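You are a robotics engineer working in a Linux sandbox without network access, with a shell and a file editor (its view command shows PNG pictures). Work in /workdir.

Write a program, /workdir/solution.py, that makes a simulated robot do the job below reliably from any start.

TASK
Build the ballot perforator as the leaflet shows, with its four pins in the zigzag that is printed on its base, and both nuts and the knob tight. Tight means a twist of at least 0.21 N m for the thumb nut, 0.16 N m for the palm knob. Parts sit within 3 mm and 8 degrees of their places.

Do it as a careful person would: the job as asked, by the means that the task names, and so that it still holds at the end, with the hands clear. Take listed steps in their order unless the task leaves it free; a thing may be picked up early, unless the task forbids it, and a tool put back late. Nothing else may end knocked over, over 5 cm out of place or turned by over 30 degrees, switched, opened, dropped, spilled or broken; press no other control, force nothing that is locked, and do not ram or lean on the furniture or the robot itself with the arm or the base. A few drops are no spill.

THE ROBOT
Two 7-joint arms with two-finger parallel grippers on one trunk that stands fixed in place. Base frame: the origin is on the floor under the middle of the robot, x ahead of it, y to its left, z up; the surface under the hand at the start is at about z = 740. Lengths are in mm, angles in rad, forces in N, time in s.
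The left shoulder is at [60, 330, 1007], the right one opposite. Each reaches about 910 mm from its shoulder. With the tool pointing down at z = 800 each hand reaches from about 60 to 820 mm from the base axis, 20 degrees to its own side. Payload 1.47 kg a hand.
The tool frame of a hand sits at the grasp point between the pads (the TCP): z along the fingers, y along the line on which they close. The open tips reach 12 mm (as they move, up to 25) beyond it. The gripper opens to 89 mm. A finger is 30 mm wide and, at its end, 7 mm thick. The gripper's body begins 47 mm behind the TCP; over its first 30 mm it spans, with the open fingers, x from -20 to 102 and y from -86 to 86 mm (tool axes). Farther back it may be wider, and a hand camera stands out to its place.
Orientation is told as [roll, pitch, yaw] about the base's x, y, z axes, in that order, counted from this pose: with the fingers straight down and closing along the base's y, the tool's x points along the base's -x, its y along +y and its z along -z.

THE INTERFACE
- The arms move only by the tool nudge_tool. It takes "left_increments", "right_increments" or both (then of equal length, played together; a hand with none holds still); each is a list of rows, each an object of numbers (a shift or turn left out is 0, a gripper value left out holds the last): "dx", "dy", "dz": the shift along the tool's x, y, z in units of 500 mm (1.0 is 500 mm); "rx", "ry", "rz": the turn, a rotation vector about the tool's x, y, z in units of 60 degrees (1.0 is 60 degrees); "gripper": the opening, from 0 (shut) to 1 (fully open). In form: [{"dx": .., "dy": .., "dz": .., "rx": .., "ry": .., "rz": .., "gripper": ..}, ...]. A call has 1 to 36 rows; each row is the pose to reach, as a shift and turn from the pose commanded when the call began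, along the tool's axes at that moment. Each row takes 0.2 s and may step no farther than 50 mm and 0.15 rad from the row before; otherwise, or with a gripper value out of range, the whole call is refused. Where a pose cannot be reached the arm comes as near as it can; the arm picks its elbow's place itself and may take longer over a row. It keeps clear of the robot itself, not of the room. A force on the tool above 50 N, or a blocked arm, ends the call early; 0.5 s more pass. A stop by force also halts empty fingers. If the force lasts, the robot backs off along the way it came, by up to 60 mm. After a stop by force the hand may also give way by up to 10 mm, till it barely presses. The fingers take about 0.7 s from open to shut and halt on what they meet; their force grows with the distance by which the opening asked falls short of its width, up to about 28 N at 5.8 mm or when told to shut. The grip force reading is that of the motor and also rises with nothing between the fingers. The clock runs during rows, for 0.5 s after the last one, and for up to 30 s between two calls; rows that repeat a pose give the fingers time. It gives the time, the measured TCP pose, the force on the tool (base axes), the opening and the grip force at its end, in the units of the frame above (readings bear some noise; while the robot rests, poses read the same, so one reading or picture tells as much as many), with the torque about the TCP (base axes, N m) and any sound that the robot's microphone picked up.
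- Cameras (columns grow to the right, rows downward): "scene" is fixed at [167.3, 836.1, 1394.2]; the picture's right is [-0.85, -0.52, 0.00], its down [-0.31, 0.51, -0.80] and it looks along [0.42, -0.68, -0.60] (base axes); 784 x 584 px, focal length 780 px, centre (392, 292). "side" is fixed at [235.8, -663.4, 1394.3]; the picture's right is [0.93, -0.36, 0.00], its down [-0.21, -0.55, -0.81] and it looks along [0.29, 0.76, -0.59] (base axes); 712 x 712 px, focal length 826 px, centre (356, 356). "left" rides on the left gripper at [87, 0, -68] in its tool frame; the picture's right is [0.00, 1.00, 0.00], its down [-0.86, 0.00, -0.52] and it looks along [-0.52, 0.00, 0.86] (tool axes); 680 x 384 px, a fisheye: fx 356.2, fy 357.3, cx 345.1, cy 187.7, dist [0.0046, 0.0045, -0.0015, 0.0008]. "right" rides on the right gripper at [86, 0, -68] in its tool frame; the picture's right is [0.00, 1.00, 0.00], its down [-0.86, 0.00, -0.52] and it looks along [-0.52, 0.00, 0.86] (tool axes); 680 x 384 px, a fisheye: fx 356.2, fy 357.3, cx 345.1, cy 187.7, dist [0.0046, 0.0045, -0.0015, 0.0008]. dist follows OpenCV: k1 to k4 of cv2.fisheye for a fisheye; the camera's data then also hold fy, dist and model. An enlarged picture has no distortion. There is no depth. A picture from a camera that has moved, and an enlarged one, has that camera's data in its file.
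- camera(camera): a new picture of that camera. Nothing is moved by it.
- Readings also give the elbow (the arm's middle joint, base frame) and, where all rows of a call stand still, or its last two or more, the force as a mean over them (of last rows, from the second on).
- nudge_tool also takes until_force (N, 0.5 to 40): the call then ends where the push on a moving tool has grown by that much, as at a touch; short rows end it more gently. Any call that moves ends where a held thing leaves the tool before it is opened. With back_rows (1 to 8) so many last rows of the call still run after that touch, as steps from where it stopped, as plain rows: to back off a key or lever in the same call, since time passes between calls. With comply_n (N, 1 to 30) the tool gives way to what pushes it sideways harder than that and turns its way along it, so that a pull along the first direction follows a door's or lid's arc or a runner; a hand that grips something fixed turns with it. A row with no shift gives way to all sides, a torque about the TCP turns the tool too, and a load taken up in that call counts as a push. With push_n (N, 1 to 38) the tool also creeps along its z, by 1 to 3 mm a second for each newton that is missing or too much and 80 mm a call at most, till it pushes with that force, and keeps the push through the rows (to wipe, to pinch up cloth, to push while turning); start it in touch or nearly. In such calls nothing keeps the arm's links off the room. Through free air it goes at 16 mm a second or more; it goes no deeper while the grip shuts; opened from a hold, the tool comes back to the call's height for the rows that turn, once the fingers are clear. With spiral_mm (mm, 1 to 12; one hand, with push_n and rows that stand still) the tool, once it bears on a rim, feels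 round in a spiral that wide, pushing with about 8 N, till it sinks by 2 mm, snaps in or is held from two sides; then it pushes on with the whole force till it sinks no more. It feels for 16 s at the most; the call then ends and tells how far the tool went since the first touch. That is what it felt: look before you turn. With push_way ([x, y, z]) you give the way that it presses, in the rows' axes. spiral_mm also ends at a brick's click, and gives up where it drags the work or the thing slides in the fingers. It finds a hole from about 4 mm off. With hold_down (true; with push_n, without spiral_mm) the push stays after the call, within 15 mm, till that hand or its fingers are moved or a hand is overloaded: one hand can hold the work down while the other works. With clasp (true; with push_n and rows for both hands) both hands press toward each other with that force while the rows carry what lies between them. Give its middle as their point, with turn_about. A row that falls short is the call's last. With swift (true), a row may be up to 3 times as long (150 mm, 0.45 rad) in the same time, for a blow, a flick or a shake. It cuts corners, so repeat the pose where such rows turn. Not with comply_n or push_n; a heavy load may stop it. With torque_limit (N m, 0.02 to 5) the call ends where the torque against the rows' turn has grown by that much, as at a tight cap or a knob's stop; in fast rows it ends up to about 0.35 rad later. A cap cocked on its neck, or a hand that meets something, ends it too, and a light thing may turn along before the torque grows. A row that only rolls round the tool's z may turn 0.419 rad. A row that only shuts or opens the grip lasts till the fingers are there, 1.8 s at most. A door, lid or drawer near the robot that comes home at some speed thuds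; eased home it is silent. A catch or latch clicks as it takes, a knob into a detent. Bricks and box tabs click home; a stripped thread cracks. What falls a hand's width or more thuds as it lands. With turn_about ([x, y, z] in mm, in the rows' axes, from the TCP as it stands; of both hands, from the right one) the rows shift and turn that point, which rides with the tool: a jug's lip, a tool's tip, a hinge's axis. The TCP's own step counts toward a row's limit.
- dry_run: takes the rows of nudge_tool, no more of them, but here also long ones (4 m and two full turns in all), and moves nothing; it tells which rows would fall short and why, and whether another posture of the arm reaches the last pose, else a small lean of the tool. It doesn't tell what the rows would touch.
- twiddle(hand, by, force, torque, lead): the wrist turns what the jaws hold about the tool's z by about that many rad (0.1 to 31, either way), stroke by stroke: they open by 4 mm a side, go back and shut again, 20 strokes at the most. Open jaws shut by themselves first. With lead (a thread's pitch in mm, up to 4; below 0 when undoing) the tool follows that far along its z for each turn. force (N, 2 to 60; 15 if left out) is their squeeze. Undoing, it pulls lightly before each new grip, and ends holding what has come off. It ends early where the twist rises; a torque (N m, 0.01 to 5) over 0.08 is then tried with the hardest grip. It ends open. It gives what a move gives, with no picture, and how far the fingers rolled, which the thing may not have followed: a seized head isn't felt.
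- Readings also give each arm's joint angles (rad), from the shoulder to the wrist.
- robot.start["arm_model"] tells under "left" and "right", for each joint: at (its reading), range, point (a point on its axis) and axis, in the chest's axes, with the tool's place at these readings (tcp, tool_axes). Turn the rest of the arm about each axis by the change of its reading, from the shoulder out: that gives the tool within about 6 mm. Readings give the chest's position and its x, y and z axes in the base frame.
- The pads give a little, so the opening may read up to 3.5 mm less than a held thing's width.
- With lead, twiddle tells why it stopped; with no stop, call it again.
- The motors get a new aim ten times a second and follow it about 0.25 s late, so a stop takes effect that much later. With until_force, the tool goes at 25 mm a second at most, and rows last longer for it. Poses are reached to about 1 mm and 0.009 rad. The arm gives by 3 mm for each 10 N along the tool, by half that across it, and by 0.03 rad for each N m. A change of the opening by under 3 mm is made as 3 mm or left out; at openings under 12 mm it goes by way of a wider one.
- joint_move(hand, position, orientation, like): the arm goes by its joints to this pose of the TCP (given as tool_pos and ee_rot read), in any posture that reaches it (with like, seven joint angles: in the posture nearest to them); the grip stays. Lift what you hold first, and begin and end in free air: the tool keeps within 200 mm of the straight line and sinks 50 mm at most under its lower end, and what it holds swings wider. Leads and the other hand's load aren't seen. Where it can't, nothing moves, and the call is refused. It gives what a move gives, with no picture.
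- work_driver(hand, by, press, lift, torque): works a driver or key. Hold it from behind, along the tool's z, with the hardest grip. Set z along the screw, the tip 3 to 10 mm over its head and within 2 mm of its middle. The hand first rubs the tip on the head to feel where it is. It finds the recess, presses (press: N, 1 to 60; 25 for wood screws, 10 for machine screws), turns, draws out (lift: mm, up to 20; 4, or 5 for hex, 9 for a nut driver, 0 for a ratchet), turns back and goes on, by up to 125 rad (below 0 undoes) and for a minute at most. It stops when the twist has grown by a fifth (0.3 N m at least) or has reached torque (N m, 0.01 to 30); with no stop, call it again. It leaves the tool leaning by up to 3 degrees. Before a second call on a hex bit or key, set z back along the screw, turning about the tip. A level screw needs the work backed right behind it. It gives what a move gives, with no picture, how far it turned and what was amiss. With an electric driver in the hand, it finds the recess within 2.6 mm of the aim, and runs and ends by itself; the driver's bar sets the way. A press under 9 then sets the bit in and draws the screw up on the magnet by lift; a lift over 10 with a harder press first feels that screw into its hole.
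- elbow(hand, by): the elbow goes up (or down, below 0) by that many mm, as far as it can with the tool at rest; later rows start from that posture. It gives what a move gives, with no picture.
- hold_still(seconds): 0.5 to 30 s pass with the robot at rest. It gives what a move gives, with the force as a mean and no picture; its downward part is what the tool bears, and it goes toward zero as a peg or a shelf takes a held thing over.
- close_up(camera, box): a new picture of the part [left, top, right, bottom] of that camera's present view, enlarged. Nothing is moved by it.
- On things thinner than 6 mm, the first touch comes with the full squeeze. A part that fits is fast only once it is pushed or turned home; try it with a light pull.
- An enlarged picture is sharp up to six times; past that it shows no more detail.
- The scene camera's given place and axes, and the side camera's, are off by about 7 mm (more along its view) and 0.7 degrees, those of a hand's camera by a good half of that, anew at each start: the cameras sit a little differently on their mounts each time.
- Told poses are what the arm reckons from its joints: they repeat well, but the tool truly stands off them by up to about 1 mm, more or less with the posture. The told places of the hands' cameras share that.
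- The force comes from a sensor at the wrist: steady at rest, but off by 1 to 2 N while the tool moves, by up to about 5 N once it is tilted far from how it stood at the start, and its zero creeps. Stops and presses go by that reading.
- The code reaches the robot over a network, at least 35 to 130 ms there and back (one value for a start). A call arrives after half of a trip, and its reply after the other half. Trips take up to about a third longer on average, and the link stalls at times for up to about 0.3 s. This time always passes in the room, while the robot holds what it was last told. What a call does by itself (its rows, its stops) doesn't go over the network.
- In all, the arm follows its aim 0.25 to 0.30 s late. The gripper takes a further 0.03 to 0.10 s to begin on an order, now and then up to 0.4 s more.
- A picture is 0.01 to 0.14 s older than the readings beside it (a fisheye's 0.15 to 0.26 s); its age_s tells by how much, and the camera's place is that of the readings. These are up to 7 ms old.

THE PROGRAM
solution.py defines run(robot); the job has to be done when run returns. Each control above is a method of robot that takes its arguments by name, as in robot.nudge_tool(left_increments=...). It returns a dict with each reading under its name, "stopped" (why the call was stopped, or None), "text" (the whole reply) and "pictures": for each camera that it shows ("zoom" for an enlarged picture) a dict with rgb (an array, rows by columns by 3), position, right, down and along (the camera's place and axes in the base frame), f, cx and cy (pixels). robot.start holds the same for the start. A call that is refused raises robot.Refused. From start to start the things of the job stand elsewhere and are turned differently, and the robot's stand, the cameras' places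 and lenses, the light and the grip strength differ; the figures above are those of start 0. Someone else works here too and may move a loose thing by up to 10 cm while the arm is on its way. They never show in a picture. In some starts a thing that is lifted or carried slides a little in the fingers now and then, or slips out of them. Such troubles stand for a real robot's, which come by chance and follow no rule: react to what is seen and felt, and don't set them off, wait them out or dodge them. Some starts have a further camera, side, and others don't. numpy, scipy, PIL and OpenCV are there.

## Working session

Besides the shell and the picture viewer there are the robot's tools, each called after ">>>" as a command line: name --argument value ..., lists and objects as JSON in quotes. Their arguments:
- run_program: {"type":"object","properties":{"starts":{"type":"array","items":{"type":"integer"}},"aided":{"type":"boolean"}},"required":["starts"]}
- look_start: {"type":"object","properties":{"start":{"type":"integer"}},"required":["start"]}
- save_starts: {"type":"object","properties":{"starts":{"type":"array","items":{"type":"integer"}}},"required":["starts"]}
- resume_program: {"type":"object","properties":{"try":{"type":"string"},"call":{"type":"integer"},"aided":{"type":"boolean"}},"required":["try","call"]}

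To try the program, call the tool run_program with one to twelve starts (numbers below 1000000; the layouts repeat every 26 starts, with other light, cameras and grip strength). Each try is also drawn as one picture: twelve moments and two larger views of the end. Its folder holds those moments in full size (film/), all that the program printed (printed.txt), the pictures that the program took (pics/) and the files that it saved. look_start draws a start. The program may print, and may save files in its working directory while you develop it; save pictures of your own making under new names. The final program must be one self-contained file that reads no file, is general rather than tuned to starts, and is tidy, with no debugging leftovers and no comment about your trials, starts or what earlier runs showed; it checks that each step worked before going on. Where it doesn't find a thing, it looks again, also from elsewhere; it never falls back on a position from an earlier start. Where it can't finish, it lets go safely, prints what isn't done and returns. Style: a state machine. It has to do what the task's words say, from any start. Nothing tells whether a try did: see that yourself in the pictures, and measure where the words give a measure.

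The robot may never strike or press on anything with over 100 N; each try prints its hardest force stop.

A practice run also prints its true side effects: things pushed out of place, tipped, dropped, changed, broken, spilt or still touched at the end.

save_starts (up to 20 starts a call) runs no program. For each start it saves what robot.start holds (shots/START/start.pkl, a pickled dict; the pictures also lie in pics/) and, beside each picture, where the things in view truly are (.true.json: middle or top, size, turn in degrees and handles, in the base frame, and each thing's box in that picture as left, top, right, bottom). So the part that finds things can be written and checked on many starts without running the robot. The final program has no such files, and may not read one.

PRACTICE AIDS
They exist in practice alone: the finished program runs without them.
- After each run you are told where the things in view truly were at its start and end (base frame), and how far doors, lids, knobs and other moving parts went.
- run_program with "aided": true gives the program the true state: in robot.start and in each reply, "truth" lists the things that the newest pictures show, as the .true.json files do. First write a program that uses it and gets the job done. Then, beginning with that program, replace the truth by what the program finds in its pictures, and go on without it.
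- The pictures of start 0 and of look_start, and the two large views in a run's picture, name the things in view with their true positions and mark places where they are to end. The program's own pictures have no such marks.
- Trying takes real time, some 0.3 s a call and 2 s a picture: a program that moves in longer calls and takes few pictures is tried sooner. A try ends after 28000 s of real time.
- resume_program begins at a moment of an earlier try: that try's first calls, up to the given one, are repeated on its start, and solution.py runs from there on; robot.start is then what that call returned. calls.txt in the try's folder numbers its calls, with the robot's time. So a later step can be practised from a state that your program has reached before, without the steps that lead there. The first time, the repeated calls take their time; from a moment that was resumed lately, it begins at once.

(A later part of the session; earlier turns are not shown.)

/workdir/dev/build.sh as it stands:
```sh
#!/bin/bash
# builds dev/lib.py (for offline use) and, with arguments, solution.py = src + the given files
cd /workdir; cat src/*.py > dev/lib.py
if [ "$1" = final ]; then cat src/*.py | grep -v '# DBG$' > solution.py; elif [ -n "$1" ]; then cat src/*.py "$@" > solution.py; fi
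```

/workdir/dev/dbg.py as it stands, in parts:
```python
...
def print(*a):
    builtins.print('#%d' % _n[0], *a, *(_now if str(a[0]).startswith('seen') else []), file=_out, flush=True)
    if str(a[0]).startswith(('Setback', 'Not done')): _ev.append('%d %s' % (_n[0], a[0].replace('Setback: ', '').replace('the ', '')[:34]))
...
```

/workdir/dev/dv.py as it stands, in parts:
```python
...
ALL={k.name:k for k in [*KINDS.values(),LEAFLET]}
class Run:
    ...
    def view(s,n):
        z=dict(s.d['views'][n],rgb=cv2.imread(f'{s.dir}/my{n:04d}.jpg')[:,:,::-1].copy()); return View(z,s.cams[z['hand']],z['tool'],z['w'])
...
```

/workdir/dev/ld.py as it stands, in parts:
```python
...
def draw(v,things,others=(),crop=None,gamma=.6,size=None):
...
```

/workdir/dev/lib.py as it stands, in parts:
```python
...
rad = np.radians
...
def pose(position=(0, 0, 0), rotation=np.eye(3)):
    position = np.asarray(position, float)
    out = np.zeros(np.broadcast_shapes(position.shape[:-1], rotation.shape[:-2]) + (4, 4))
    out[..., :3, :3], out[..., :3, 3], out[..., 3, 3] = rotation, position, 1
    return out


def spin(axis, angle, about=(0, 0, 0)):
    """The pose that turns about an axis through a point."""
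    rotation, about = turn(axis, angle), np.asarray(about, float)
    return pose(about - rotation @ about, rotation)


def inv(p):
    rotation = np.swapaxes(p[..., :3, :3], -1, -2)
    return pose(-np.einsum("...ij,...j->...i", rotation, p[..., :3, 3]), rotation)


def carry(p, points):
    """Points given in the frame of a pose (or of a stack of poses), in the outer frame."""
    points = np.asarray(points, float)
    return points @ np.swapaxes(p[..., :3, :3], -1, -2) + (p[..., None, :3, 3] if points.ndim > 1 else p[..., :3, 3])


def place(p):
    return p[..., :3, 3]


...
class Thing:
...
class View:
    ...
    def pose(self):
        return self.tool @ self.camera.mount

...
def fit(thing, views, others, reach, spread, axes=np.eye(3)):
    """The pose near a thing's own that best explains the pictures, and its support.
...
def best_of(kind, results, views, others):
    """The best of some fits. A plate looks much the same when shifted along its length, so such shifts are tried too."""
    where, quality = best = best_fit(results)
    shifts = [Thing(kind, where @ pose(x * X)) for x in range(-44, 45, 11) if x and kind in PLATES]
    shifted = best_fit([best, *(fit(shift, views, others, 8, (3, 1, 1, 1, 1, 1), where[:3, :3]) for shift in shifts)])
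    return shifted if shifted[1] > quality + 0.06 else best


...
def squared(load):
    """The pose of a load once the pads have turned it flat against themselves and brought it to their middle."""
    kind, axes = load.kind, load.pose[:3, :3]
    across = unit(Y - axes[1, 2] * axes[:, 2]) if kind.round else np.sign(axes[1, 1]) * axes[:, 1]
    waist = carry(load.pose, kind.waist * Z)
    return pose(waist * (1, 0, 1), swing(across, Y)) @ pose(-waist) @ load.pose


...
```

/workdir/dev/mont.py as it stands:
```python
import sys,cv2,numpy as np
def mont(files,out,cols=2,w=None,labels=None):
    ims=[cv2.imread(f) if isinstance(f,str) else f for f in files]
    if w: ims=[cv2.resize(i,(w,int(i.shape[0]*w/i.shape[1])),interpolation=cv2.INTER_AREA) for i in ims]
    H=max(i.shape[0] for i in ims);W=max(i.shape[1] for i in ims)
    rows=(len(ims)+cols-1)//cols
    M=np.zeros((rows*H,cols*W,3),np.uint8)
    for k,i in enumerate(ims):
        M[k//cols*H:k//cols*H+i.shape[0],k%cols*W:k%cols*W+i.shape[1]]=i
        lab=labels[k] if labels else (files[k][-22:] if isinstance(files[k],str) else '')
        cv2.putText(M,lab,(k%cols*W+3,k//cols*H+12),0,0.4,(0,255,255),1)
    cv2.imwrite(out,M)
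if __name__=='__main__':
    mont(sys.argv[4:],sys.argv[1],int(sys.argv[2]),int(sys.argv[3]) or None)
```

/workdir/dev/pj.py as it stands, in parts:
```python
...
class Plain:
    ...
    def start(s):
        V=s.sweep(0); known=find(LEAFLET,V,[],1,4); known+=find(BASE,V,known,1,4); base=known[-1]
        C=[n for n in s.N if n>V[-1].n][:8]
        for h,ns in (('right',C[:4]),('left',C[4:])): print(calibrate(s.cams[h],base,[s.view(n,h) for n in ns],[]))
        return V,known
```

```bash
cd /workdir && sed -n '/^def search/,/^def fit/p' src/40_vision.py | head -70; dev/build.sh; cat > dev/t_y.py <<'E'
from dv import *
import collections
S=collections.defaultdict(list)
for d in sorted(glob.glob('/workdir/runs/03[02467]_start*')):
    try: r=Run(d.split('/')[-1])
    except Exception: continue
    best={}
    for f in r.fits:
        if r.d['views'][f['n']]['by']=='feel_load':
            if f['n'] not in best: best[f['n']]=dict(f,q0=f['q']+.07)
            elif f['q']>best[f['n']]['q0']: best[f['n']]=dict(f,q0=f['q'])
    Yh=collections.defaultdict(list)
    for n,f in best.items():
        v=r.d['views'][n]; k=ALL[f['kind']]
        y=carry(inv(v['tool'])@f['pose'],k.waist*Z)[1]
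        Yh[v['hand']].append((k.name,y,f['q'],n))
    for h,L in Yh.items():
        m=np.median([l[1] for l in L]); S['median'].append((m,1,0,d))
        for k,y,q,n in L: S[k].append((y-m,q,n,d.split('/')[-1]))
for k,L in S.items():
    a=np.array([l[:2] for l in L]); print(k,len(a),'y pct',np.percentile(np.abs(a[:,0]),[50,90,97,100]).round(2),'q',np.percentile(a[:,1],[0,3,10,50]).round(2))
print([(round(l[0],1),round(l[1],2),l[2],l[3]) for l in S['palm knob'] if abs(l[0])>.5 or l[1]<.6])
E
cd dev && python t_y.py | sed 's/np.float64//g'
```

```text
def search(probes, motions, spread, reach):
    """A narrowing random search for the change with the most support."""
    random = np.random.default_rng(0)
    changes = random.normal(size=(700, len(spread))) * spread * random.uniform(0, 1.2, (700, 1))
    for tolerance in reach * np.geomspace(0.16, 0.04, 6):
        merit = sum(probe.merits(changes @ rates.T, tolerance) for probe, rates in zip(probes, motions))
        merit = merit * (1 - 0.004 * np.sum((changes / spread) ** 2, 1))
        best = changes[np.argsort(-merit)[:30]]
        a, b, c = best[random.integers(30, size=(3, 400))]
        changes = np.vstack([best, a + (b - c) * random.uniform(0, 0.8, (400, len(spread)))])
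    return best[0]


def support(probes):
    """The share of the expected edges that the pictures show, from 0 to 1."""
    return (sum(probe.nearest(0.0, 0.35)[1].sum() for probe in probes)
            / (sum(probe.weights.sum() for probe in probes) + 5))


def fit(thing, views, others, reach, spread, axes=np.eye(3)):
median 78 y pct [0.15 0.31 0.48 0.72] q [1. 1. 1. 1.]
die plate 94 y pct [0.02 0.04 0.06 0.08] q [0.65 0.72 0.74 0.79]
guide plate 83 y pct [0.01 0.05 0.11 0.48] q [0.61 0.78 0.82 0.86]
buffer sleeve 169 y pct [0.02 0.05 0.08 0.14] q [0.74 0.79 0.8  0.83]
marking pin 345 y pct [0.04 0.14 0.19 0.46] q [0.33 0.52 0.58 0.73]
thumb nut 212 y pct [0.03 0.09 0.1  0.18] q [0.71 0.76 0.77 0.8 ]
pin plate 100 y pct [0.02 0.04 0.06 0.07] q [0.46 0.47 0.48 0.85]
press plate 92 y pct [0.02 0.08 0.13 3.3 ] q [0.65 0.77 0.79 0.83]
palm knob 112 y pct [0.03 0.16 0.82 1.94] q [0.59 0.64 0.72 0.77]
[((-0.8), (0.74), 560, '032_start11012'), ((0.6), (0.66), 948, '036_start21014'), ((-0.8), (0.65), 751, '037_start22001'), ((-1.0), (0.62), 790, '037_start22001'), ((-1.8), (0.63), 794, '037_start22001'), ((-1.9), (0.62), 869, '037_start22001'), ((0.0), (0.59), 921, '037_start22002')]
```

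```bash
cd /workdir && cat > dev/t_y2.py <<'E'
from dv import *
def feel(view,load,mid,sy):
    kind=load.kind
    held, axes = view.tool @ pose(mid*Y) @ squared(load), view.tool[:3, :3]
    where, quality = fit(Thing(kind, held), [view], [], 5, (1.5, sy, 1.5, 0.5, 3, 0.5), axes)
    turned = spin(axes[:, 1], rad([0, -12, 12, -26, 26]), carry(held, kind.waist * Z)) @ held
    fits = [fit(Thing(kind, start), [view], [], 14, (5, sy, 5, 0.5, 7, 0.5), axes) for start in turned]
    slid, better = best_of(kind, fits, [view], [])
    q0=quality
    if better > quality + 0.07: where, quality = slid, better
    return Thing(kind,inv(view.tool) @ where), quality,q0
pics=[]
for run,ns in (('037_start22001',(745,751,790,794,869)),('032_start11012',(560,)),('036_start21014',(948,)),('037_start22002',(921,))):
  r=Run(run)
  L=[f for f in r.fits if r.d['views'][f['n']]['by']=='feel_load']
  h=r.d['views'][ns[0]]['hand']
  mid=np.median([carry(inv(r.d['views'][f['n']]['tool'])@f['pose'],ALL[f['kind']].waist*Z)[1] for f in L if f['q']>.75 and r.d['views'][f['n']]['hand']==h])
  for m,sy in ((0,1),(mid,0.02)):
    f=[f for f in L if f['n']==ns[0]][0]; load=Thing(ALL[f['kind']],inv(r.d['views'][ns[0]]['tool'])@f['start'])
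    for n in ns:
        v=r.view(n); load,q,q0=feel(v,load,m,sy); print(run,n,sy,'q %.2f (%.2f)'%(q,q0),place(load.pose).round(2),'pitch %.1f'%np.degrees(np.arcsin(load.pose[0,2])))
        if sy<1 and n!=745: pics.append(draw(v,[Thing(load.kind,v.tool@load.pose)]))
mont(pics,'/workdir/v/a.png',4,375,[str(i) for i in range(len(pics))])
E
cd dev && python t_y2.py
```

```text
037_start22001 745 1 q 0.82 (0.82) [-0.59  0.09 33.99] pitch 1.4
037_start22001 751 1 q 0.63 (0.54) [-6.52 -0.87 24.9 ] pitch 4.9
037_start22001 790 1 q 0.63 (0.63) [-6.08 -1.13 24.6 ] pitch 4.4
037_start22001 794 1 q 0.62 (0.62) [-7.39 -1.36 22.78] pitch 5.4
037_start22001 869 1 q 0.61 (0.61) [-6.59 -1.51 22.16] pitch 2.6
037_start22001 745 0.02 q 0.82 (0.82) [-0.61  0.09 34.02] pitch 1.4
037_start22001 751 0.02 q 0.59 (0.51) [-5.71  0.11 25.21] pitch 4.4
037_start22001 790 0.02 q 0.59 (0.59) [-5.71  0.14 24.88] pitch 4.6
037_start22001 794 0.02 q 0.59 (0.59) [-6.7   0.12 23.62] pitch 4.2
037_start22001 869 0.02 q 0.56 (0.56) [-6.44  0.13 23.41] pitch 3.6
032_start11012 560 1 q 0.73 (0.73) [-1.11 -0.86 33.54] pitch 3.5
032_start11012 560 0.02 q 0.70 (0.70) [-1.27 -0.13 33.34] pitch 2.4
036_start21014 948 1 q 0.68 (0.68) [-1.77  0.61 34.26] pitch 3.6
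036_start21014 948 0.02 q 0.66 (0.66) [-1.8  -0.1  34.15] pitch 2.9
037_start22002 921 1 q 0.64 (0.64) [-0.98 -0.59 32.45] pitch 3.7
037_start22002 921 0.02 q 0.60 (0.60) [-0.93  0.03 32.34] pitch 2.0
```

View /workdir/v/a.png

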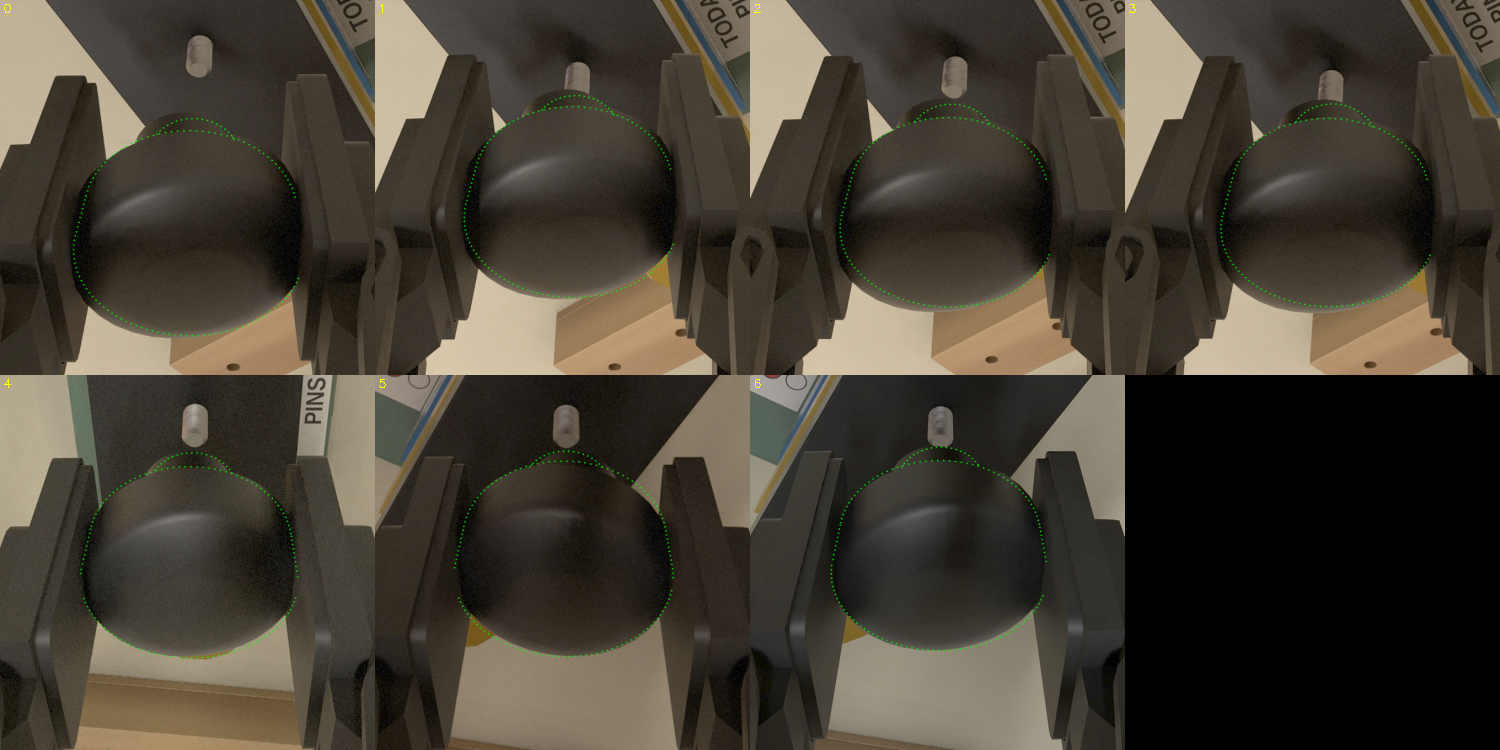

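```bash
cd /workdir && dev/build.sh final && cmp solution.py final_038.py && python -c "import solution; print('ok')" && head -20 solution.py
```

```text
ok
"""Builds the ballot perforator: three plates, two sleeves, four pins, press plate, two nuts and the knob.

The hand cameras are calibrated on the base, the parts are found by colour and measured by fitting their
outlines, and every grip is planned against a model of the arms and of what stands on the table.
A state machine (class Job, at the end) takes the parts in the leaflet's order and checks each step.
Lengths are in mm, angles in rad; a pose is a 4 x 4 matrix.
"""
import functools
import itertools
import time
from dataclasses import dataclass, field

import cv2
import numpy as np
from scipy import ndimage
from scipy.spatial.transform import Rotation

# ---------------------------------------------------------------------------------------------- poses

X, Y, Z = np.eye(3)
```

>>> run_program --starts '[30004,30005,30006,30007,30008,30016,30017,30018]'

```text
start 30004: the program ran to its end; ended at 1485 s after 786 calls; force stops 0; side effects: none; picture: runs/038_start30004/film.png
truly, at the start (base frame, mm): perforator base middle [625.0, 168.0, 792.0], turned -88.0 degrees; die plate middle [465.0, 421.0, 753.0], turned 75.0 degrees; guide plate middle [689.0, 344.0, 751.0], turned 170.0 degrees; pin plate middle [459.0, -66.0, 744.0], turned -91.0 degrees; press plate middle [668.0, -157.0, 762.0], turned 83.0 degrees; marking pin middle [524.0, 60.0, 745.0], turned -33.0 degrees; marking pin middle [488.0, 134.0, 745.0], turned -59.0 degrees; marking pin middle [444.0, 215.0, 745.0], turned -90.0 degrees; marking pin middle [638.0, -291.0, 745.0], turned -136.0 degrees; buffer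 sleeve middle [503.0, 186.0, 750.0], turned -67.0 degrees; buffer sleeve middle [725.0, 503.0, 750.0], turned 179.0 degrees; thumb nut middle [750.0, 15.0, 747.0], turned 88.0 degrees; thumb nut middle [716.0, -38.0, 747.0], turned 148.0 degrees; palm knob middle [782.0, -123.0, 756.0], turned -147.0 degrees; circuit board middle [620.0, -764.0, 760.0], turned -90.0 degrees; board rest middle [620.0, -764.0, 746.0], turned -90.0 degrees
truly, at the end (base frame, mm): perforator base middle [625.0, 168.0, 792.0], turned -88.0 degrees; die plate middle [625.0, 167.0, 764.0], turned -88.0 degrees; guide plate middle [625.0, 168.0, 773.0], turned 92.0 degrees; pin plate middle [625.0, 168.0, 802.0], turned -87.0 degrees; press plate middle [624.0, 168.0, 828.0], turned 93.0 degrees; marking pin middle [613.0, 134.0, 795.0], turned 78.0 degrees; marking pin middle [639.0, 158.0, 795.0], turned 72.0 degrees; marking pin middle [610.0, 179.0, 795.0], turned 98.0 degrees; marking pin middle [637.0, 202.0, 795.0], turned 124.0 degrees; buffer sleeve middle [622.0, 230.0, 788.0], turned -65.0 degrees; buffer sleeve middle [627.0, 106.0, 788.0], turned 136.0 degrees; thumb nut middle [622.0, 230.0, 834.0], turned 126.0 degrees; thumb nut middle [627.0, 106.0, 835.0], turned 144.0 degrees; palm knob middle [624.0, 168.0, 844.0], turned 126.0 degrees; plate rest middle [551.0, 401.0, 746.0], turned -97.0 degrees
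Fitted: die plate.
Fitted: guide plate.
Fitted: buffer sleeve.
Fitted: buffer sleeve.
Fitted: pin plate.
Fitted: marking pin.
Fitted: marking pin.
Fitted: marking pin.
Fitted: marking pin.
Fitted: press plate.
Fitted: thumb nut.
Fitted: thumb nut.
Fitted: palm knob.
The perforator is built, with both nuts and the knob tight.

start 30005: the program ran to its end; ended at 1305 s after 718 calls; force stops 0; side effects: none; picture: runs/038_start30005/film.png
truly, at the start (base frame, mm): perforator base middle [513.0, 117.0, 792.0], turned 131.0 degrees; die plate middle [418.0, 411.0, 744.0], turned 0.0 degrees; guide plate middle [662.0, 325.0, 754.0], turned 68.0 degrees; pin plate middle [373.0, -50.0, 744.0], turned -13.0 degrees; press plate middle [728.0, -115.0, 750.0], turned -79.0 degrees; marking pin middle [786.0, 374.0, 745.0], turned -161.0 degrees; marking pin middle [565.0, 262.0, 745.0], turned 0.0 degrees; marking pin middle [783.0, 228.0, 745.0], turned -91.0 degrees; marking pin middle [869.0, -110.0, 745.0], turned -110.0 degrees; buffer sleeve middle [657.0, 89.0, 750.0], turned 127.0 degrees; buffer sleeve middle [728.0, 511.0, 750.0], turned 112.0 degrees; thumb nut middle [776.0, -39.0, 747.0], turned -170.0 degrees; thumb nut middle [668.0, -286.0, 747.0], turned -152.0 degrees; palm knob middle [607.0, -209.0, 756.0], turned 132.0 degrees; plate rest middle [595.0, 375.0, 746.0], turned -90.0 degrees; plate rest middle [595.0, -95.0, 746.0], turned -90.0 degrees
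truly, at the end (base frame, mm): perforator base middle [513.0, 117.0, 792.0], turned 131.0 degrees; die plate middle [513.0, 117.0, 764.0], turned -50.0 degrees; guide plate middle [513.0, 117.0, 773.0], turned -49.0 degrees; pin plate middle [513.0, 117.0, 802.0], turned -49.0 degrees; press plate middle [513.0, 116.0, 828.0], turned -49.0 degrees; marking pin middle [502.0, 151.0, 795.0], turned 70.0 degrees; marking pin middle [531.0, 118.0, 795.0], turned -58.0 degrees; marking pin middle [524.0, 83.0, 795.0], turned -47.0 degrees; marking pin middle [496.0, 116.0, 795.0], turned -153.0 degrees; buffer sleeve middle [554.0, 70.0, 788.0], turned 137.0 degrees; buffer sleeve middle [473.0, 164.0, 788.0], turned 108.0 degrees; thumb nut middle [473.0, 164.0, 835.0], turned -11.0 degrees; thumb nut middle [554.0, 70.0, 835.0], turned 47.0 degrees; palm knob middle [513.0, 116.0, 844.0], turned -22.0 degrees
Fitted: die plate.
Fitted: guide plate.
Fitted: buffer sleeve.
Fitted: buffer sleeve.
Fitted: pin plate.
Fitted: marking pin.
Setback: the grip has missed the marking pin.
Fitted: marking pin.
Fitted: marking pin.
Fitted: marking pin.
Fitted: press plate.
Fitted: thumb nut.
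Fitted: thumb nut.
Fitted: palm knob.
The perforator is built, with both nuts and the knob tight.

start 30006: the program ran to its end; ended at 1631 s after 884 calls; force stops 0; side effects: none; picture: runs/038_start30006/film.png
truly, at the start (base frame, mm): perforator base middle [645.0, 140.0, 792.0], turned -90.0 degrees; die plate middle [536.0, 399.0, 750.0], turned -106.0 degrees; guide plate middle [674.0, 402.0, 757.0], turned -90.0 degrees; pin plate middle [509.0, -62.0, 756.0], turned -105.0 degrees; press plate middle [612.0, -80.0, 762.0], turned -87.0 degrees; marking pin middle [440.0, 167.0, 745.0], turned 27.0 degrees; marking pin middle [545.0, 221.0, 745.0], turned 118.0 degrees; marking pin middle [725.0, 286.0, 745.0], turned 166.0 degrees; marking pin middle [791.0, 300.0, 745.0], turned 88.0 degrees; buffer sleeve middle [609.0, 266.0, 750.0], turned -50.0 degrees; buffer sleeve middle [818.0, 455.0, 750.0], turned -18.0 degrees; thumb nut middle [657.0, -241.0, 747.0], turned -172.0 degrees; thumb nut middle [749.0, -305.0, 747.0], turned -117.0 degrees; palm knob middle [687.0, -153.0, 756.0], turned 67.0 degrees; plate rest middle [567.0, -82.0, 746.0], turned -87.0 degrees; plate rest middle [629.0, 402.0, 746.0], turned -90.0 degrees
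truly, at the end (base frame, mm): perforator base middle [645.0, 140.0, 792.0], turned -90.0 degrees; die plate middle [646.0, 139.0, 764.0], turned -90.0 degrees; guide plate middle [645.0, 140.0, 773.0], turned -90.0 degrees; pin plate middle [646.0, 140.0, 802.0], turned -90.0 degrees; press plate middle [645.0, 140.0, 828.0], turned -90.0 degrees; marking pin middle [632.0, 151.0, 795.0], turned 89.0 degrees; marking pin middle [660.0, 129.0, 795.0], turned 78.0 degrees; marking pin middle [632.0, 107.0, 795.0], turned 135.0 degrees; marking pin middle [659.0, 173.0, 795.0], turned 97.0 degrees; buffer sleeve middle [646.0, 202.0, 788.0], turned -64.0 degrees; buffer sleeve middle [646.0, 78.0, 788.0], turned -63.0 degrees; thumb nut middle [645.0, 78.0, 835.0], turned -153.0 degrees; thumb nut middle [645.0, 202.0, 834.0], turned -53.0 degrees; palm knob middle [645.0, 140.0, 844.0], turned -53.0 degrees
Fitted: die plate.
Fitted: guide plate.
Fitted: buffer sleeve.
Fitted: buffer sleeve.
Fitted: pin plate.
Fitted: marking pin.
Fitted: marking pin.
Fitted: marking pin.
Fitted: marking pin.
Fitted: press plate.
Fitted: thumb nut.
Fitted: thumb nut.
Fitted: palm knob.
The perforator is built, with both nuts and the knob tight.

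start 30007: the program ran to its end; ended at 1989 s after 1059 calls; force stops 0; side effects: none; picture: runs/038_start30007/film.png
truly, at the start (base frame, mm): perforator base middle [603.0, 166.0, 792.0], turned -88.0 degrees; die plate middle [484.0, 334.0, 744.0], turned 87.0 degrees; guide plate middle [640.0, 375.0, 757.0], turned -90.0 degrees; pin plate middle [445.0, -72.0, 751.0], turned -153.0 degrees; press plate middle [596.0, -36.0, 761.0], turned 82.0 degrees; marking pin middle [705.0, -12.0, 745.0], turned 13.0 degrees; marking pin middle [429.0, 75.0, 745.0], turned 104.0 degrees; marking pin middle [510.0, 226.0, 745.0], turned -108.0 degrees; marking pin middle [830.0, -66.0, 745.0], turned 54.0 degrees; buffer sleeve middle [612.0, 482.0, 750.0], turned -133.0 degrees; buffer sleeve middle [737.0, 329.0, 750.0], turned -50.0 degrees; thumb nut middle [722.0, -113.0, 747.0], turned -126.0 degrees; thumb nut middle [838.0, -167.0, 747.0], turned -153.0 degrees; palm knob middle [532.0, -242.0, 756.0], turned 47.0 degrees; plate rest middle [570.0, -83.0, 746.0], turned -85.0 degrees; plate rest middle [595.0, 375.0, 746.0], turned -90.0 degrees
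truly, at the end (base frame, mm): perforator base middle [603.0, 165.0, 792.0], turned -88.0 degrees; die plate middle [604.0, 166.0, 764.0], turned 91.0 degrees; guide plate middle [603.0, 166.0, 773.0], turned -88.0 degrees; pin plate middle [604.0, 165.0, 802.0], turned -88.0 degrees; press plate middle [603.0, 166.0, 828.0], turned 92.0 degrees; marking pin middle [591.0, 132.0, 795.0], turned 77.0 degrees; marking pin middle [589.0, 176.0, 795.0], turned 91.0 degrees; marking pin middle [618.0, 155.0, 795.0], turned 78.0 degrees; marking pin middle [616.0, 199.0, 795.0], turned -89.0 degrees; buffer sleeve middle [601.0, 227.0, 788.0], turned -161.0 degrees; buffer sleeve middle [606.0, 103.0, 788.0], turned -55.0 degrees; thumb nut middle [605.0, 103.0, 835.0], turned 132.0 degrees; thumb nut middle [601.0, 227.0, 834.0], turned 17.0 degrees; palm knob middle [603.0, 166.0, 844.0], turned -130.0 degrees
Fitted: die plate.
Fitted: guide plate.
Setback: the buffer sleeve is not where it was.
Fitted: buffer sleeve.
Fitted: buffer sleeve.
Setback: the pin plate does not go in.
Fitted: pin plate.
Fitted: marking pin.
Fitted: marking pin.
Fitted: marking pin.
Fitted: marking pin.
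Fitted: press plate.
Fitted: thumb nut.
Fitted: thumb nut.
Fitted: palm knob.
The perforator is built, with both nuts and the knob tight.

start 30008: the program ran to its end; ended at 714 s after 367 calls; force stops 0; side effects: none; picture: runs/038_start30008/film.png
truly, at the start (base frame, mm): perforator base middle [436.0, 173.0, 792.0], turned 178.0 degrees; die plate middle [593.0, 524.0, 754.0], turned -120.0 degrees; guide plate middle [811.0, 547.0, 745.0], turned 150.0 degrees; pin plate middle [494.0, -104.0, 744.0], turned 92.0 degrees; press plate middle [670.0, 61.0, 760.0], turned -45.0 degrees; marking pin middle [665.0, 380.0, 745.0], turned 139.0 degrees; marking pin middle [400.0, 342.0, 745.0], turned 143.0 degrees; marking pin middle [562.0, 341.0, 745.0], turned 179.0 degrees; marking pin middle [602.0, 345.0, 745.0], turned -171.0 degrees; buffer sleeve middle [743.0, 362.0, 750.0], turned -114.0 degrees; buffer sleeve middle [725.0, 427.0, 750.0], turned 98.0 degrees; thumb nut middle [777.0, 19.0, 747.0], turned -161.0 degrees; thumb nut middle [743.0, -166.0, 747.0], turned -94.0 degrees; palm knob middle [802.0, -45.0, 756.0], turned -97.0 degrees; plate rest middle [625.0, 3.0, 746.0], turned -62.0 degrees
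truly, at the end (base frame, mm): perforator base middle [436.0, 173.0, 792.0], turned 178.0 degrees; die plate middle [437.0, 174.0, 764.0], turned 178.0 degrees; guide plate middle [436.0, 173.0, 826.0], turned -1.0 degrees; pin plate middle [494.0, -104.0, 744.0], turned 92.0 degrees; press plate middle [670.0, 61.0, 760.0], turned -45.0 degrees; marking pin middle [665.0, 380.0, 745.0], turned 139.0 degrees; marking pin middle [400.0, 342.0, 745.0], turned 143.0 degrees; marking pin middle [562.0, 341.0, 745.0], turned 179.0 degrees; marking pin middle [602.0, 345.0, 745.0], turned -171.0 degrees; buffer sleeve middle [743.0, 362.0, 750.0], turned -114.0 degrees; buffer sleeve middle [725.0, 427.0, 750.0], turned 98.0 degrees; thumb nut middle [777.0, 19.0, 747.0], turned -161.0 degrees; thumb nut middle [743.0, -166.0, 747.0], turned -94.0 degrees; palm knob middle [802.0, -45.0, 756.0], turned -97.0 degrees
Fitted: die plate.
Not done: guide plate not fitted, buffer sleeve not fitted, buffer sleeve not fitted, pin plate not fitted, marking pin not fitted, marking pin not fitted, marking pin not fitted, marking pin not fitted, press plate not fitted, thumb nut not fitted, thumb nut not fitted, palm knob not fitted.

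start 30016: the program ran to its end; ended at 1342 s after 737 calls; force stops 0; side effects: none; picture: runs/038_start30016/film.png
truly, at the start (base frame, mm): perforator base middle [614.0, 150.0, 792.0], turned -91.0 degrees; die plate middle [490.0, 443.0, 753.0], turned 10.0 degrees; guide plate middle [654.0, 346.0, 752.0], turned -96.0 degrees; pin plate middle [423.0, -135.0, 744.0], turned -66.0 degrees; press plate middle [622.0, -231.0, 760.0], turned 79.0 degrees; marking pin middle [627.0, 495.0, 745.0], turned -140.0 degrees; marking pin middle [707.0, 199.0, 745.0], turned 139.0 degrees; marking pin middle [500.0, 173.0, 745.0], turned 10.0 degrees; marking pin middle [781.0, 246.0, 745.0], turned 115.0 degrees; buffer sleeve middle [733.0, 386.0, 750.0], turned -31.0 degrees; buffer sleeve middle [727.0, 293.0, 750.0], turned 176.0 degrees; thumb nut middle [511.0, 33.0, 747.0], turned 97.0 degrees; thumb nut middle [690.0, -106.0, 747.0], turned 82.0 degrees; palm knob middle [896.0, -106.0, 756.0], turned 36.0 degrees; plate rest middle [575.0, -139.0, 746.0], turned -96.0 degrees; plate rest middle [595.0, 375.0, 746.0], turned -90.0 degrees
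truly, at the end (base frame, mm): perforator base middle [613.0, 150.0, 792.0], turned -91.0 degrees; die plate middle [613.0, 150.0, 764.0], turned -91.0 degrees; guide plate middle [613.0, 150.0, 773.0], turned -91.0 degrees; pin plate middle [613.0, 149.0, 802.0], turned -91.0 degrees; press plate middle [613.0, 150.0, 828.0], turned -91.0 degrees; marking pin middle [599.0, 116.0, 795.0], turned 133.0 degrees; marking pin middle [627.0, 139.0, 795.0], turned 81.0 degrees; marking pin middle [599.0, 160.0, 795.0], turned 91.0 degrees; marking pin middle [627.0, 182.0, 795.0], turned 106.0 degrees; buffer sleeve middle [614.0, 211.0, 788.0], turned -31.0 degrees; buffer sleeve middle [612.0, 88.0, 788.0], turned 161.0 degrees; thumb nut middle [614.0, 212.0, 835.0], turned -84.0 degrees; thumb nut middle [613.0, 88.0, 834.0], turned 41.0 degrees; palm knob middle [614.0, 150.0, 844.0], turned -25.0 degrees
Fitted: die plate.
Fitted: guide plate.
Fitted: buffer sleeve.
Fitted: buffer sleeve.
Fitted: pin plate.
Fitted: marking pin.
Fitted: marking pin.
Fitted: marking pin.
Fitted: marking pin.
Fitted: press plate.
Fitted: thumb nut.
Fitted: thumb nut.
Fitted: palm knob.
The perforator is built, with both nuts and the knob tight.

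start 30017: the program ran to its end; ended at 1359 s after 723 calls; force stops 0; side effects: none; picture: runs/038_start30017/film.png
truly, at the start (base frame, mm): perforator base middle [486.0, 187.0, 792.0], turned 43.0 degrees; die plate middle [474.0, 384.0, 750.0], turned -65.0 degrees; guide plate middle [659.0, 484.0, 755.0], turned 101.0 degrees; pin plate middle [430.0, -157.0, 744.0], turned -88.0 degrees; press plate middle [669.0, -163.0, 760.0], turned 88.0 degrees; marking pin middle [636.0, 174.0, 745.0], turned -147.0 degrees; marking pin middle [446.0, 23.0, 745.0], turned -26.0 degrees; marking pin middle [781.0, 82.0, 745.0], turned 20.0 degrees; marking pin middle [681.0, 73.0, 745.0], turned 14.0 degrees; buffer sleeve middle [657.0, 301.0, 750.0], turned -35.0 degrees; buffer sleeve middle [740.0, 427.0, 750.0], turned -124.0 degrees; thumb nut middle [567.0, 5.0, 747.0], turned -172.0 degrees; thumb nut middle [724.0, 8.0, 747.0], turned -59.0 degrees; palm knob middle [757.0, -89.0, 756.0], turned 52.0 degrees; plate rest middle [614.0, -115.0, 746.0], turned -98.0 degrees; plate rest middle [590.0, 419.0, 746.0], turned -87.0 degrees
truly, at the end (base frame, mm): perforator base middle [486.0, 187.0, 792.0], turned 43.0 degrees; die plate middle [486.0, 187.0, 764.0], turned -137.0 degrees; guide plate middle [486.0, 187.0, 773.0], turned 43.0 degrees; pin plate middle [486.0, 186.0, 802.0], turned 43.0 degrees; press plate middle [486.0, 186.0, 828.0], turned 43.0 degrees; marking pin middle [488.0, 169.0, 795.0], turned -157.0 degrees; marking pin middle [519.0, 198.0, 795.0], turned -167.0 degrees; marking pin middle [485.0, 204.0, 795.0], turned 16.0 degrees; marking pin middle [452.0, 174.0, 795.0], turned -180.0 degrees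; buffer sleeve middle [531.0, 228.0, 788.0], turned -53.0 degrees; buffer sleeve middle [440.0, 144.0, 788.0], turned 143.0 degrees; thumb nut middle [440.0, 144.0, 835.0], turned -9.0 degrees; thumb nut middle [531.0, 229.0, 834.0], turned -21.0 degrees; palm knob middle [486.0, 186.0, 844.0], turned -115.0 degrees
Fitted: die plate.
Fitted: guide plate.
Fitted: buffer sleeve.
Fitted: buffer sleeve.
Fitted: pin plate.
Fitted: marking pin.
Fitted: marking pin.
Fitted: marking pin.
Fitted: marking pin.
Fitted: press plate.
Fitted: thumb nut.
Fitted: thumb nut.
Fitted: palm knob.
The perforator is built, with both nuts and the knob tight.

start 30018: the program ran to its end; ended at 1712 s after 948 calls; force stops 0; side effects: none; picture: runs/038_start30018/film.png
truly, at the start (base frame, mm): perforator base middle [470.0, 132.0, 792.0], turned -172.0 degrees; die plate middle [446.0, 272.0, 744.0], turned 4.0 degrees; guide plate middle [603.0, 448.0, 756.0], turned 118.0 degrees; pin plate middle [436.0, -60.0, 744.0], turned 55.0 degrees; press plate middle [603.0, -190.0, 762.0], turned -61.0 degrees; marking pin middle [645.0, 36.0, 745.0], turned 62.0 degrees; marking pin middle [638.0, -24.0, 745.0], turned -57.0 degrees; marking pin middle [756.0, -67.0, 745.0], turned -49.0 degrees; marking pin middle [733.0, 398.0, 745.0], turned -53.0 degrees; buffer sleeve middle [644.0, 238.0, 750.0], turned 163.0 degrees; buffer sleeve middle [624.0, 148.0, 750.0], turned 86.0 degrees; thumb nut middle [716.0, -136.0, 747.0], turned 14.0 degrees; thumb nut middle [806.0, -211.0, 747.0], turned -20.0 degrees; palm knob middle [733.0, -267.0, 756.0], turned 85.0 degrees; plate rest middle [588.0, -136.0, 746.0], turned -85.0 degrees; plate rest middle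 [532.0, 414.0, 746.0], turned -62.0 degrees
truly, at the end (base frame, mm): perforator base middle [470.0, 132.0, 792.0], turned -172.0 degrees; die plate middle [470.0, 132.0, 764.0], turned 8.0 degrees; guide plate middle [470.0, 131.0, 773.0], turned 8.0 degrees; pin plate middle [470.0, 132.0, 802.0], turned 9.0 degrees; press plate middle [470.0, 132.0, 828.0], turned 8.0 degrees; marking pin middle [461.0, 117.0, 795.0], turned -178.0 degrees; marking pin middle [478.0, 147.0, 795.0], turned -38.0 degrees; marking pin middle [435.0, 141.0, 795.0], turned -142.0 degrees; marking pin middle [504.0, 123.0, 795.0], turned -20.0 degrees; buffer sleeve middle [532.0, 141.0, 788.0], turned 156.0 degrees; buffer sleeve middle [409.0, 123.0, 788.0], turned 108.0 degrees; thumb nut middle [409.0, 123.0, 835.0], turned -126.0 degrees; thumb nut middle [531.0, 141.0, 834.0], turned 143.0 degrees; palm knob middle [470.0, 132.0, 844.0], turned -132.0 degrees; plate rest middle [531.0, 413.0, 746.0], turned -62.0 degrees
Fitted: die plate.
Fitted: guide plate.
Fitted: buffer sleeve.
Fitted: buffer sleeve.
Fitted: pin plate.
Setback: the marking pin has slipped.
Fitted: marking pin.
Fitted: marking pin.
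Fitted: marking pin.
Fitted: marking pin.
Fitted: press plate.
Fitted: thumb nut.
Setback: the thumb nut has slipped.
Fitted: thumb nut.
Fitted: palm knob.
The perforator is built, with both nuts and the knob tight.
```

```bash
cd /workdir && sed -n '85,215p' runs/038_start30008/calls.txt | cut -c1-150; cat dev/pj.py
```

```text
85 165.2 s nudge_tool
86 168.2 s nudge_tool
87 169.7 s nudge_tool
88 171.2 s nudge_tool
89 172.6 s nudge_tool
90 173.2 s close_up
91 175.7 s nudge_tool
92 178.8 s joint_move
93 179.6 s nudge_tool
94 180.2 s close_up
95 181.5 s nudge_tool
96 182.0 s close_up
97 184.9 s nudge_tool
98 186.9 s nudge_tool
99 189.2 s nudge_tool
100 191.2 s nudge_tool
101 192.6 s nudge_tool
102 194.0 s nudge_tool
103 195.4 s nudge_tool
104 196.9 s nudge_tool
105 198.3 s nudge_tool
106 199.7 s nudge_tool
107 201.1 s nudge_tool
108 202.5 s nudge_tool
109 203.9 s nudge_tool
110 205.4 s nudge_tool
111 206.8 s nudge_tool
112 208.2 s nudge_tool
113 209.6 s nudge_tool
114 211.0 s nudge_tool
115 212.4 s nudge_tool
116 213.9 s nudge_tool
117 215.3 s nudge_tool
118 216.7 s nudge_tool
119 218.1 s nudge_tool
120 219.7 s nudge_tool
121 221.1 s nudge_tool
122 222.4 s nudge_tool
123 223.4 s nudge_tool
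124 224.8 s nudge_tool
125 225.4 s close_up
126 228.3 s joint_move
127 231.0 s joint_move
128 232.8 s joint_move
129 234.4 s nudge_tool
130 235.0 s close_up
131 236.0 s nudge_tool
132 238.3 s joint_move
133 239.3 s nudge_tool
134 239.9 s close_up
135 240.9 s nudge_tool
136 245.0 s joint_move
137 245.9 s nudge_tool
138 246.5 s close_up
139 249.5 s nudge_tool
140 250.5 s nudge_tool
141 255.6 s nudge_tool
142 263.4 s nudge_tool
143 264.4 s nudge_tool
144 265.6 s nudge_tool
145 266.8 s nudge_tool
146 269.6 s joint_move
147 270.5 s nudge_tool
148 271.1 s close_up
149 272.0 s nudge_tool
150 274.4 s joint_move
151 275.3 s nudge_tool
152 275.9 s close_up
153 276.9 s nudge_tool
154 281.0 s joint_move
155 281.8 s nudge_tool
156 282.4 s close_up
157 285.3 s nudge_tool
158 286.3 s nudge_tool
159 291.5 s nudge_tool
160 299.3 s nudge_tool
161 300.4 s nudge_tool
162 301.6 s nudge_tool
163 302.9 s nudge_tool
164 305.8 s joint_move
165 306.7 s nudge_tool
166 307.3 s close_up
167 308.3 s nudge_tool
168 310.8 s joint_move
169 311.8 s nudge_tool
170 312.4 s close_up
171 313.3 s nudge_tool
172 317.4 s joint_move
173 318.2 s nudge_tool
174 318.8 s close_up
175 321.7 s nudge_tool
176 322.8 s nudge_tool
177 327.8 s nudge_tool
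178 335.6 s nudge_tool
179 336.8 s nudge_tool
180 337.6 s nudge_tool
181 338.8 s nudge_tool
182 340.2 s nudge_tool
183 343.0 s joint_move
184 343.9 s nudge_tool
185 344.5 s close_up
186 345.6 s nudge_tool
187 348.0 s joint_move
188 348.9 s nudge_tool
189 349.5 s close_up
190 350.5 s nudge_tool
191 354.6 s joint_move
192 355.6 s nudge_tool
193 356.2 s close_up
194 359.2 s nudge_tool
195 360.3 s nudge_tool
196 365.3 s nudge_tool
197 373.1 s nudge_tool
198 374.1 s nudge_tool
199 375.5 s nudge_tool
200 376.9 s nudge_tool
201 379.7 s joint_move
202 380.7 s nudge_tool
203 381.3 s close_up
204 382.3 s nudge_tool
205 384.6 s joint_move
206 385.4 s nudge_tool
207 386.0 s close_up
208 387.0 s nudge_tool
209 391.1 s joint_move
210 391.9 s nudge_tool
211 392.5 s close_up
212 395.4 s nudge_tool
213 396.5 s nudge_tool
214 401.6 s nudge_tool
215 409.6 s nudge_tool
"""Views from a plain run's pics/ (no calibration)"""
from lib import *
import lib, json, glob, os, re, sys
np.set_printoptions(precision=2,suppress=True,linewidth=200)
class Plain:
    def __init__(s,name):
        s.dir='/workdir/runs/'+name
        s.files={int(os.path.basename(f)[:-10]):f for f in glob.glob(s.dir+'/pics/*_zoom.json')}
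        s.N=sorted(s.files)
        a=np.c_[[0,1,0],[-0.857,0,-0.515],[-0.515,0,0.857]]
        m=pose((87,0,-68),Rotation.from_matrix(a).as_matrix())
        s.cams={h:Camera(m,m) for h in HANDS}
    def meta(s,n): return json.load(open(s.files[n]))
    def view(s,n,hand='left'):
        p=s.meta(n); p['rgb']=cv2.imread(s.files[n][:-4]+'png')[:,:,::-1].copy()
        v=View(p,s.cams[hand],camera_pose(p)@inv(s.cams[hand].told),89); v.n=n; return v
    def sweeps(s):
        W=[n for n in s.N if abs(s.meta(n)['position'][2]-1090)<4 and s.meta(n)['f']<520 and s.meta(n)['along'][2]<-0.99]
        return [W[k:k+15] for k in range(0,len(W),15)]
    def sweep(s,k):
        V=[s.view(n,'left' if i<9 else 'right') for i,n in enumerate(s.sweeps()[k])]
        if s.cams['left'].table_hue is None:
            V0=V if k==0 else [s.view(n,'left' if i<9 else 'right') for i,n in enumerate(s.sweeps()[0])]
            for c in s.cams.values(): c.table_hue=table_hue([v for v in V0 if v.camera is c])
        return V
    def start(s):
        V=s.sweep(0); known=find(LEAFLET,V,[],1,4); known+=find(BASE,V,known,1,4); base=known[-1]
        C=[n for n in s.N if n>V[-1].n][:8]
        for h,ns in (('right',C[:4]),('left',C[4:])): print(calibrate(s.cams[h],base,[s.view(n,h) for n in ns],[]))
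        return V,known
```

View /workdir/runs/038_start30008/film.png

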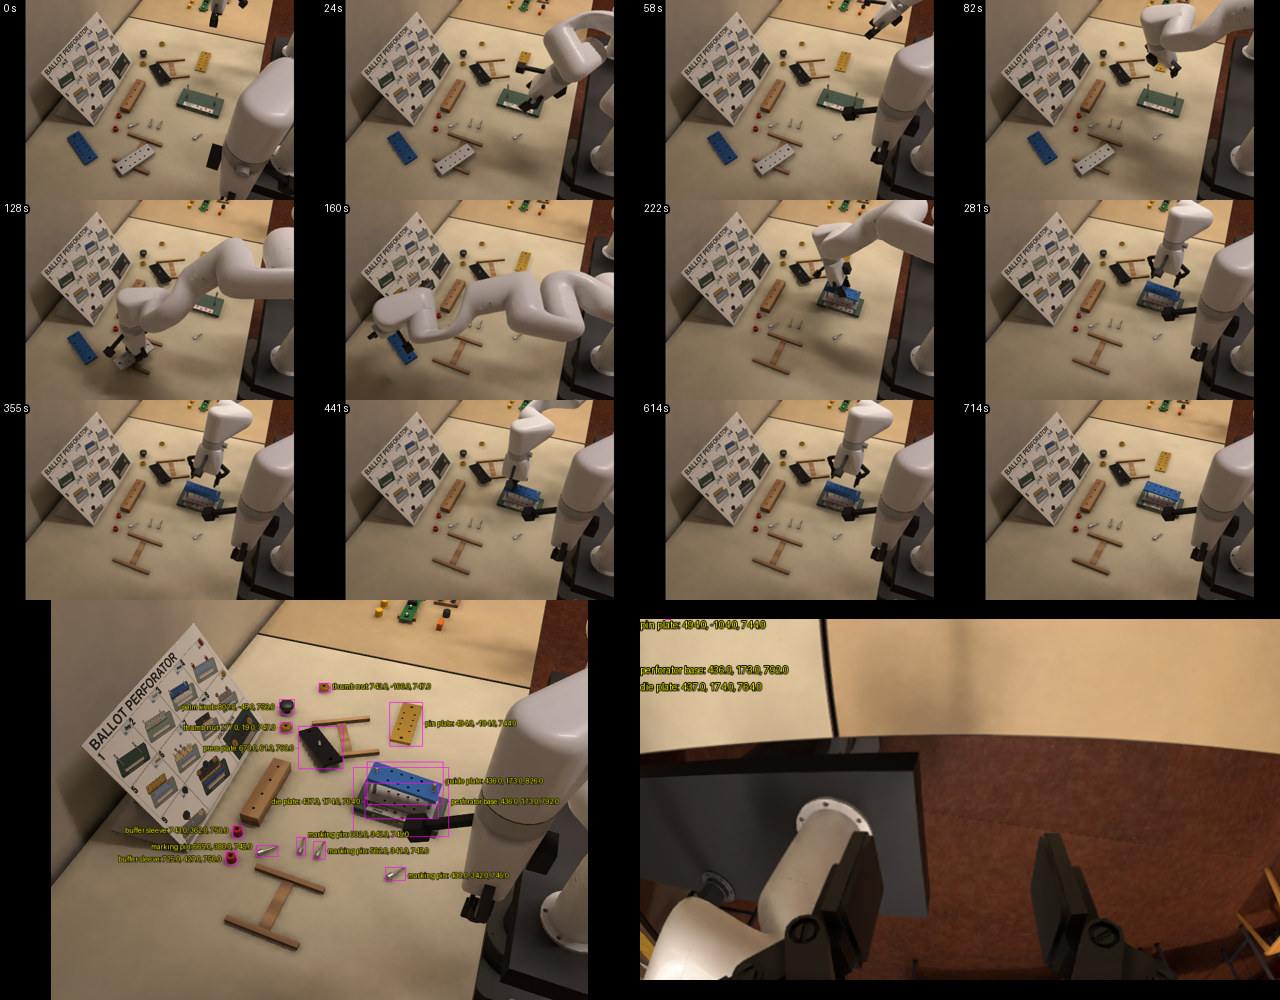

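```bash
cd /workdir && cat > dev/tmp2.py <<'E'
from pj import *
from ld import *
p=Plain('038_start30008'); print([n for n in p.N if n>80])
V,known=p.start(); base=known[-1]; print(base.middle)
N=[n for n in p.N if n>80]
import pickle
pickle.dump(dict(cams={h:(c.told,c.mount,c.table_hue) for h,c in p.cams.items()},base=base.pose),open('/tmp/s30008.pkl','wb'))
E
cd dev && python tmp2.py; ls ../runs/038_start30008/pics | grep zoom.png | tr '\n' ' ' | sed 's/_zoom.png//g'; cat raw.py
```

```text
[82, 86, 89, 100, 106, 113, 118, 120, 153, 159, 163, 167, 179, 183, 188, 199, 203, 208, 220, 224, 229, 240, 244, 248, 260, 264, 268, 279, 283, 288, 299, 303, 307, 318, 322, 326, 337, 341, 345, 357, 361, 366, 377, 381, 386, 397, 402, 406]
[0.16 0.19 0.13 0.16]
[0.19 0.22 0.14 0.21]
[436.18 173.31 792.54]
004 006 009 011 014 018 021 024 026 031 035 038 041 043 046 049 051 054 056 062 064 067 069 074 082 086 089 100 106 113 118 120 153 159 163 167 179 183 188 199 203 208 220 224 229 240 244 248 260 264 268 279 283 288 299 303 307 318 322 326 337 341 345 357 361 366 377 381 386 397 402 406 import numpy as np, pickle, time
out=open('log.txt','w')
def P(*a): print(*a,file=out,flush=True)
def show(r,tag='',h='left'):
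    P(tag,'t',r['time'],'p',*r[h+'_tool_pos'],'r',*r[h+'_ee_rot'],'F',*r[h+'_wrist_force'],'T',*r[h+'_torque'],'w',r[h+'_grip_width'],r[h+'_grasp_force'],*[l[:230] for l in r['text'].split('\n') if l and not l.startswith(('left','right','chest','time'))]); return r
def go(robot,d,n=1,h='left',**k):
    return robot.nudge_tool(**{h+'_increments':[dict(zip(('dx','dy','dz'),(np.array(d,float)/500*(i+1)/n).tolist())) for i in range(n)]},**k)
```

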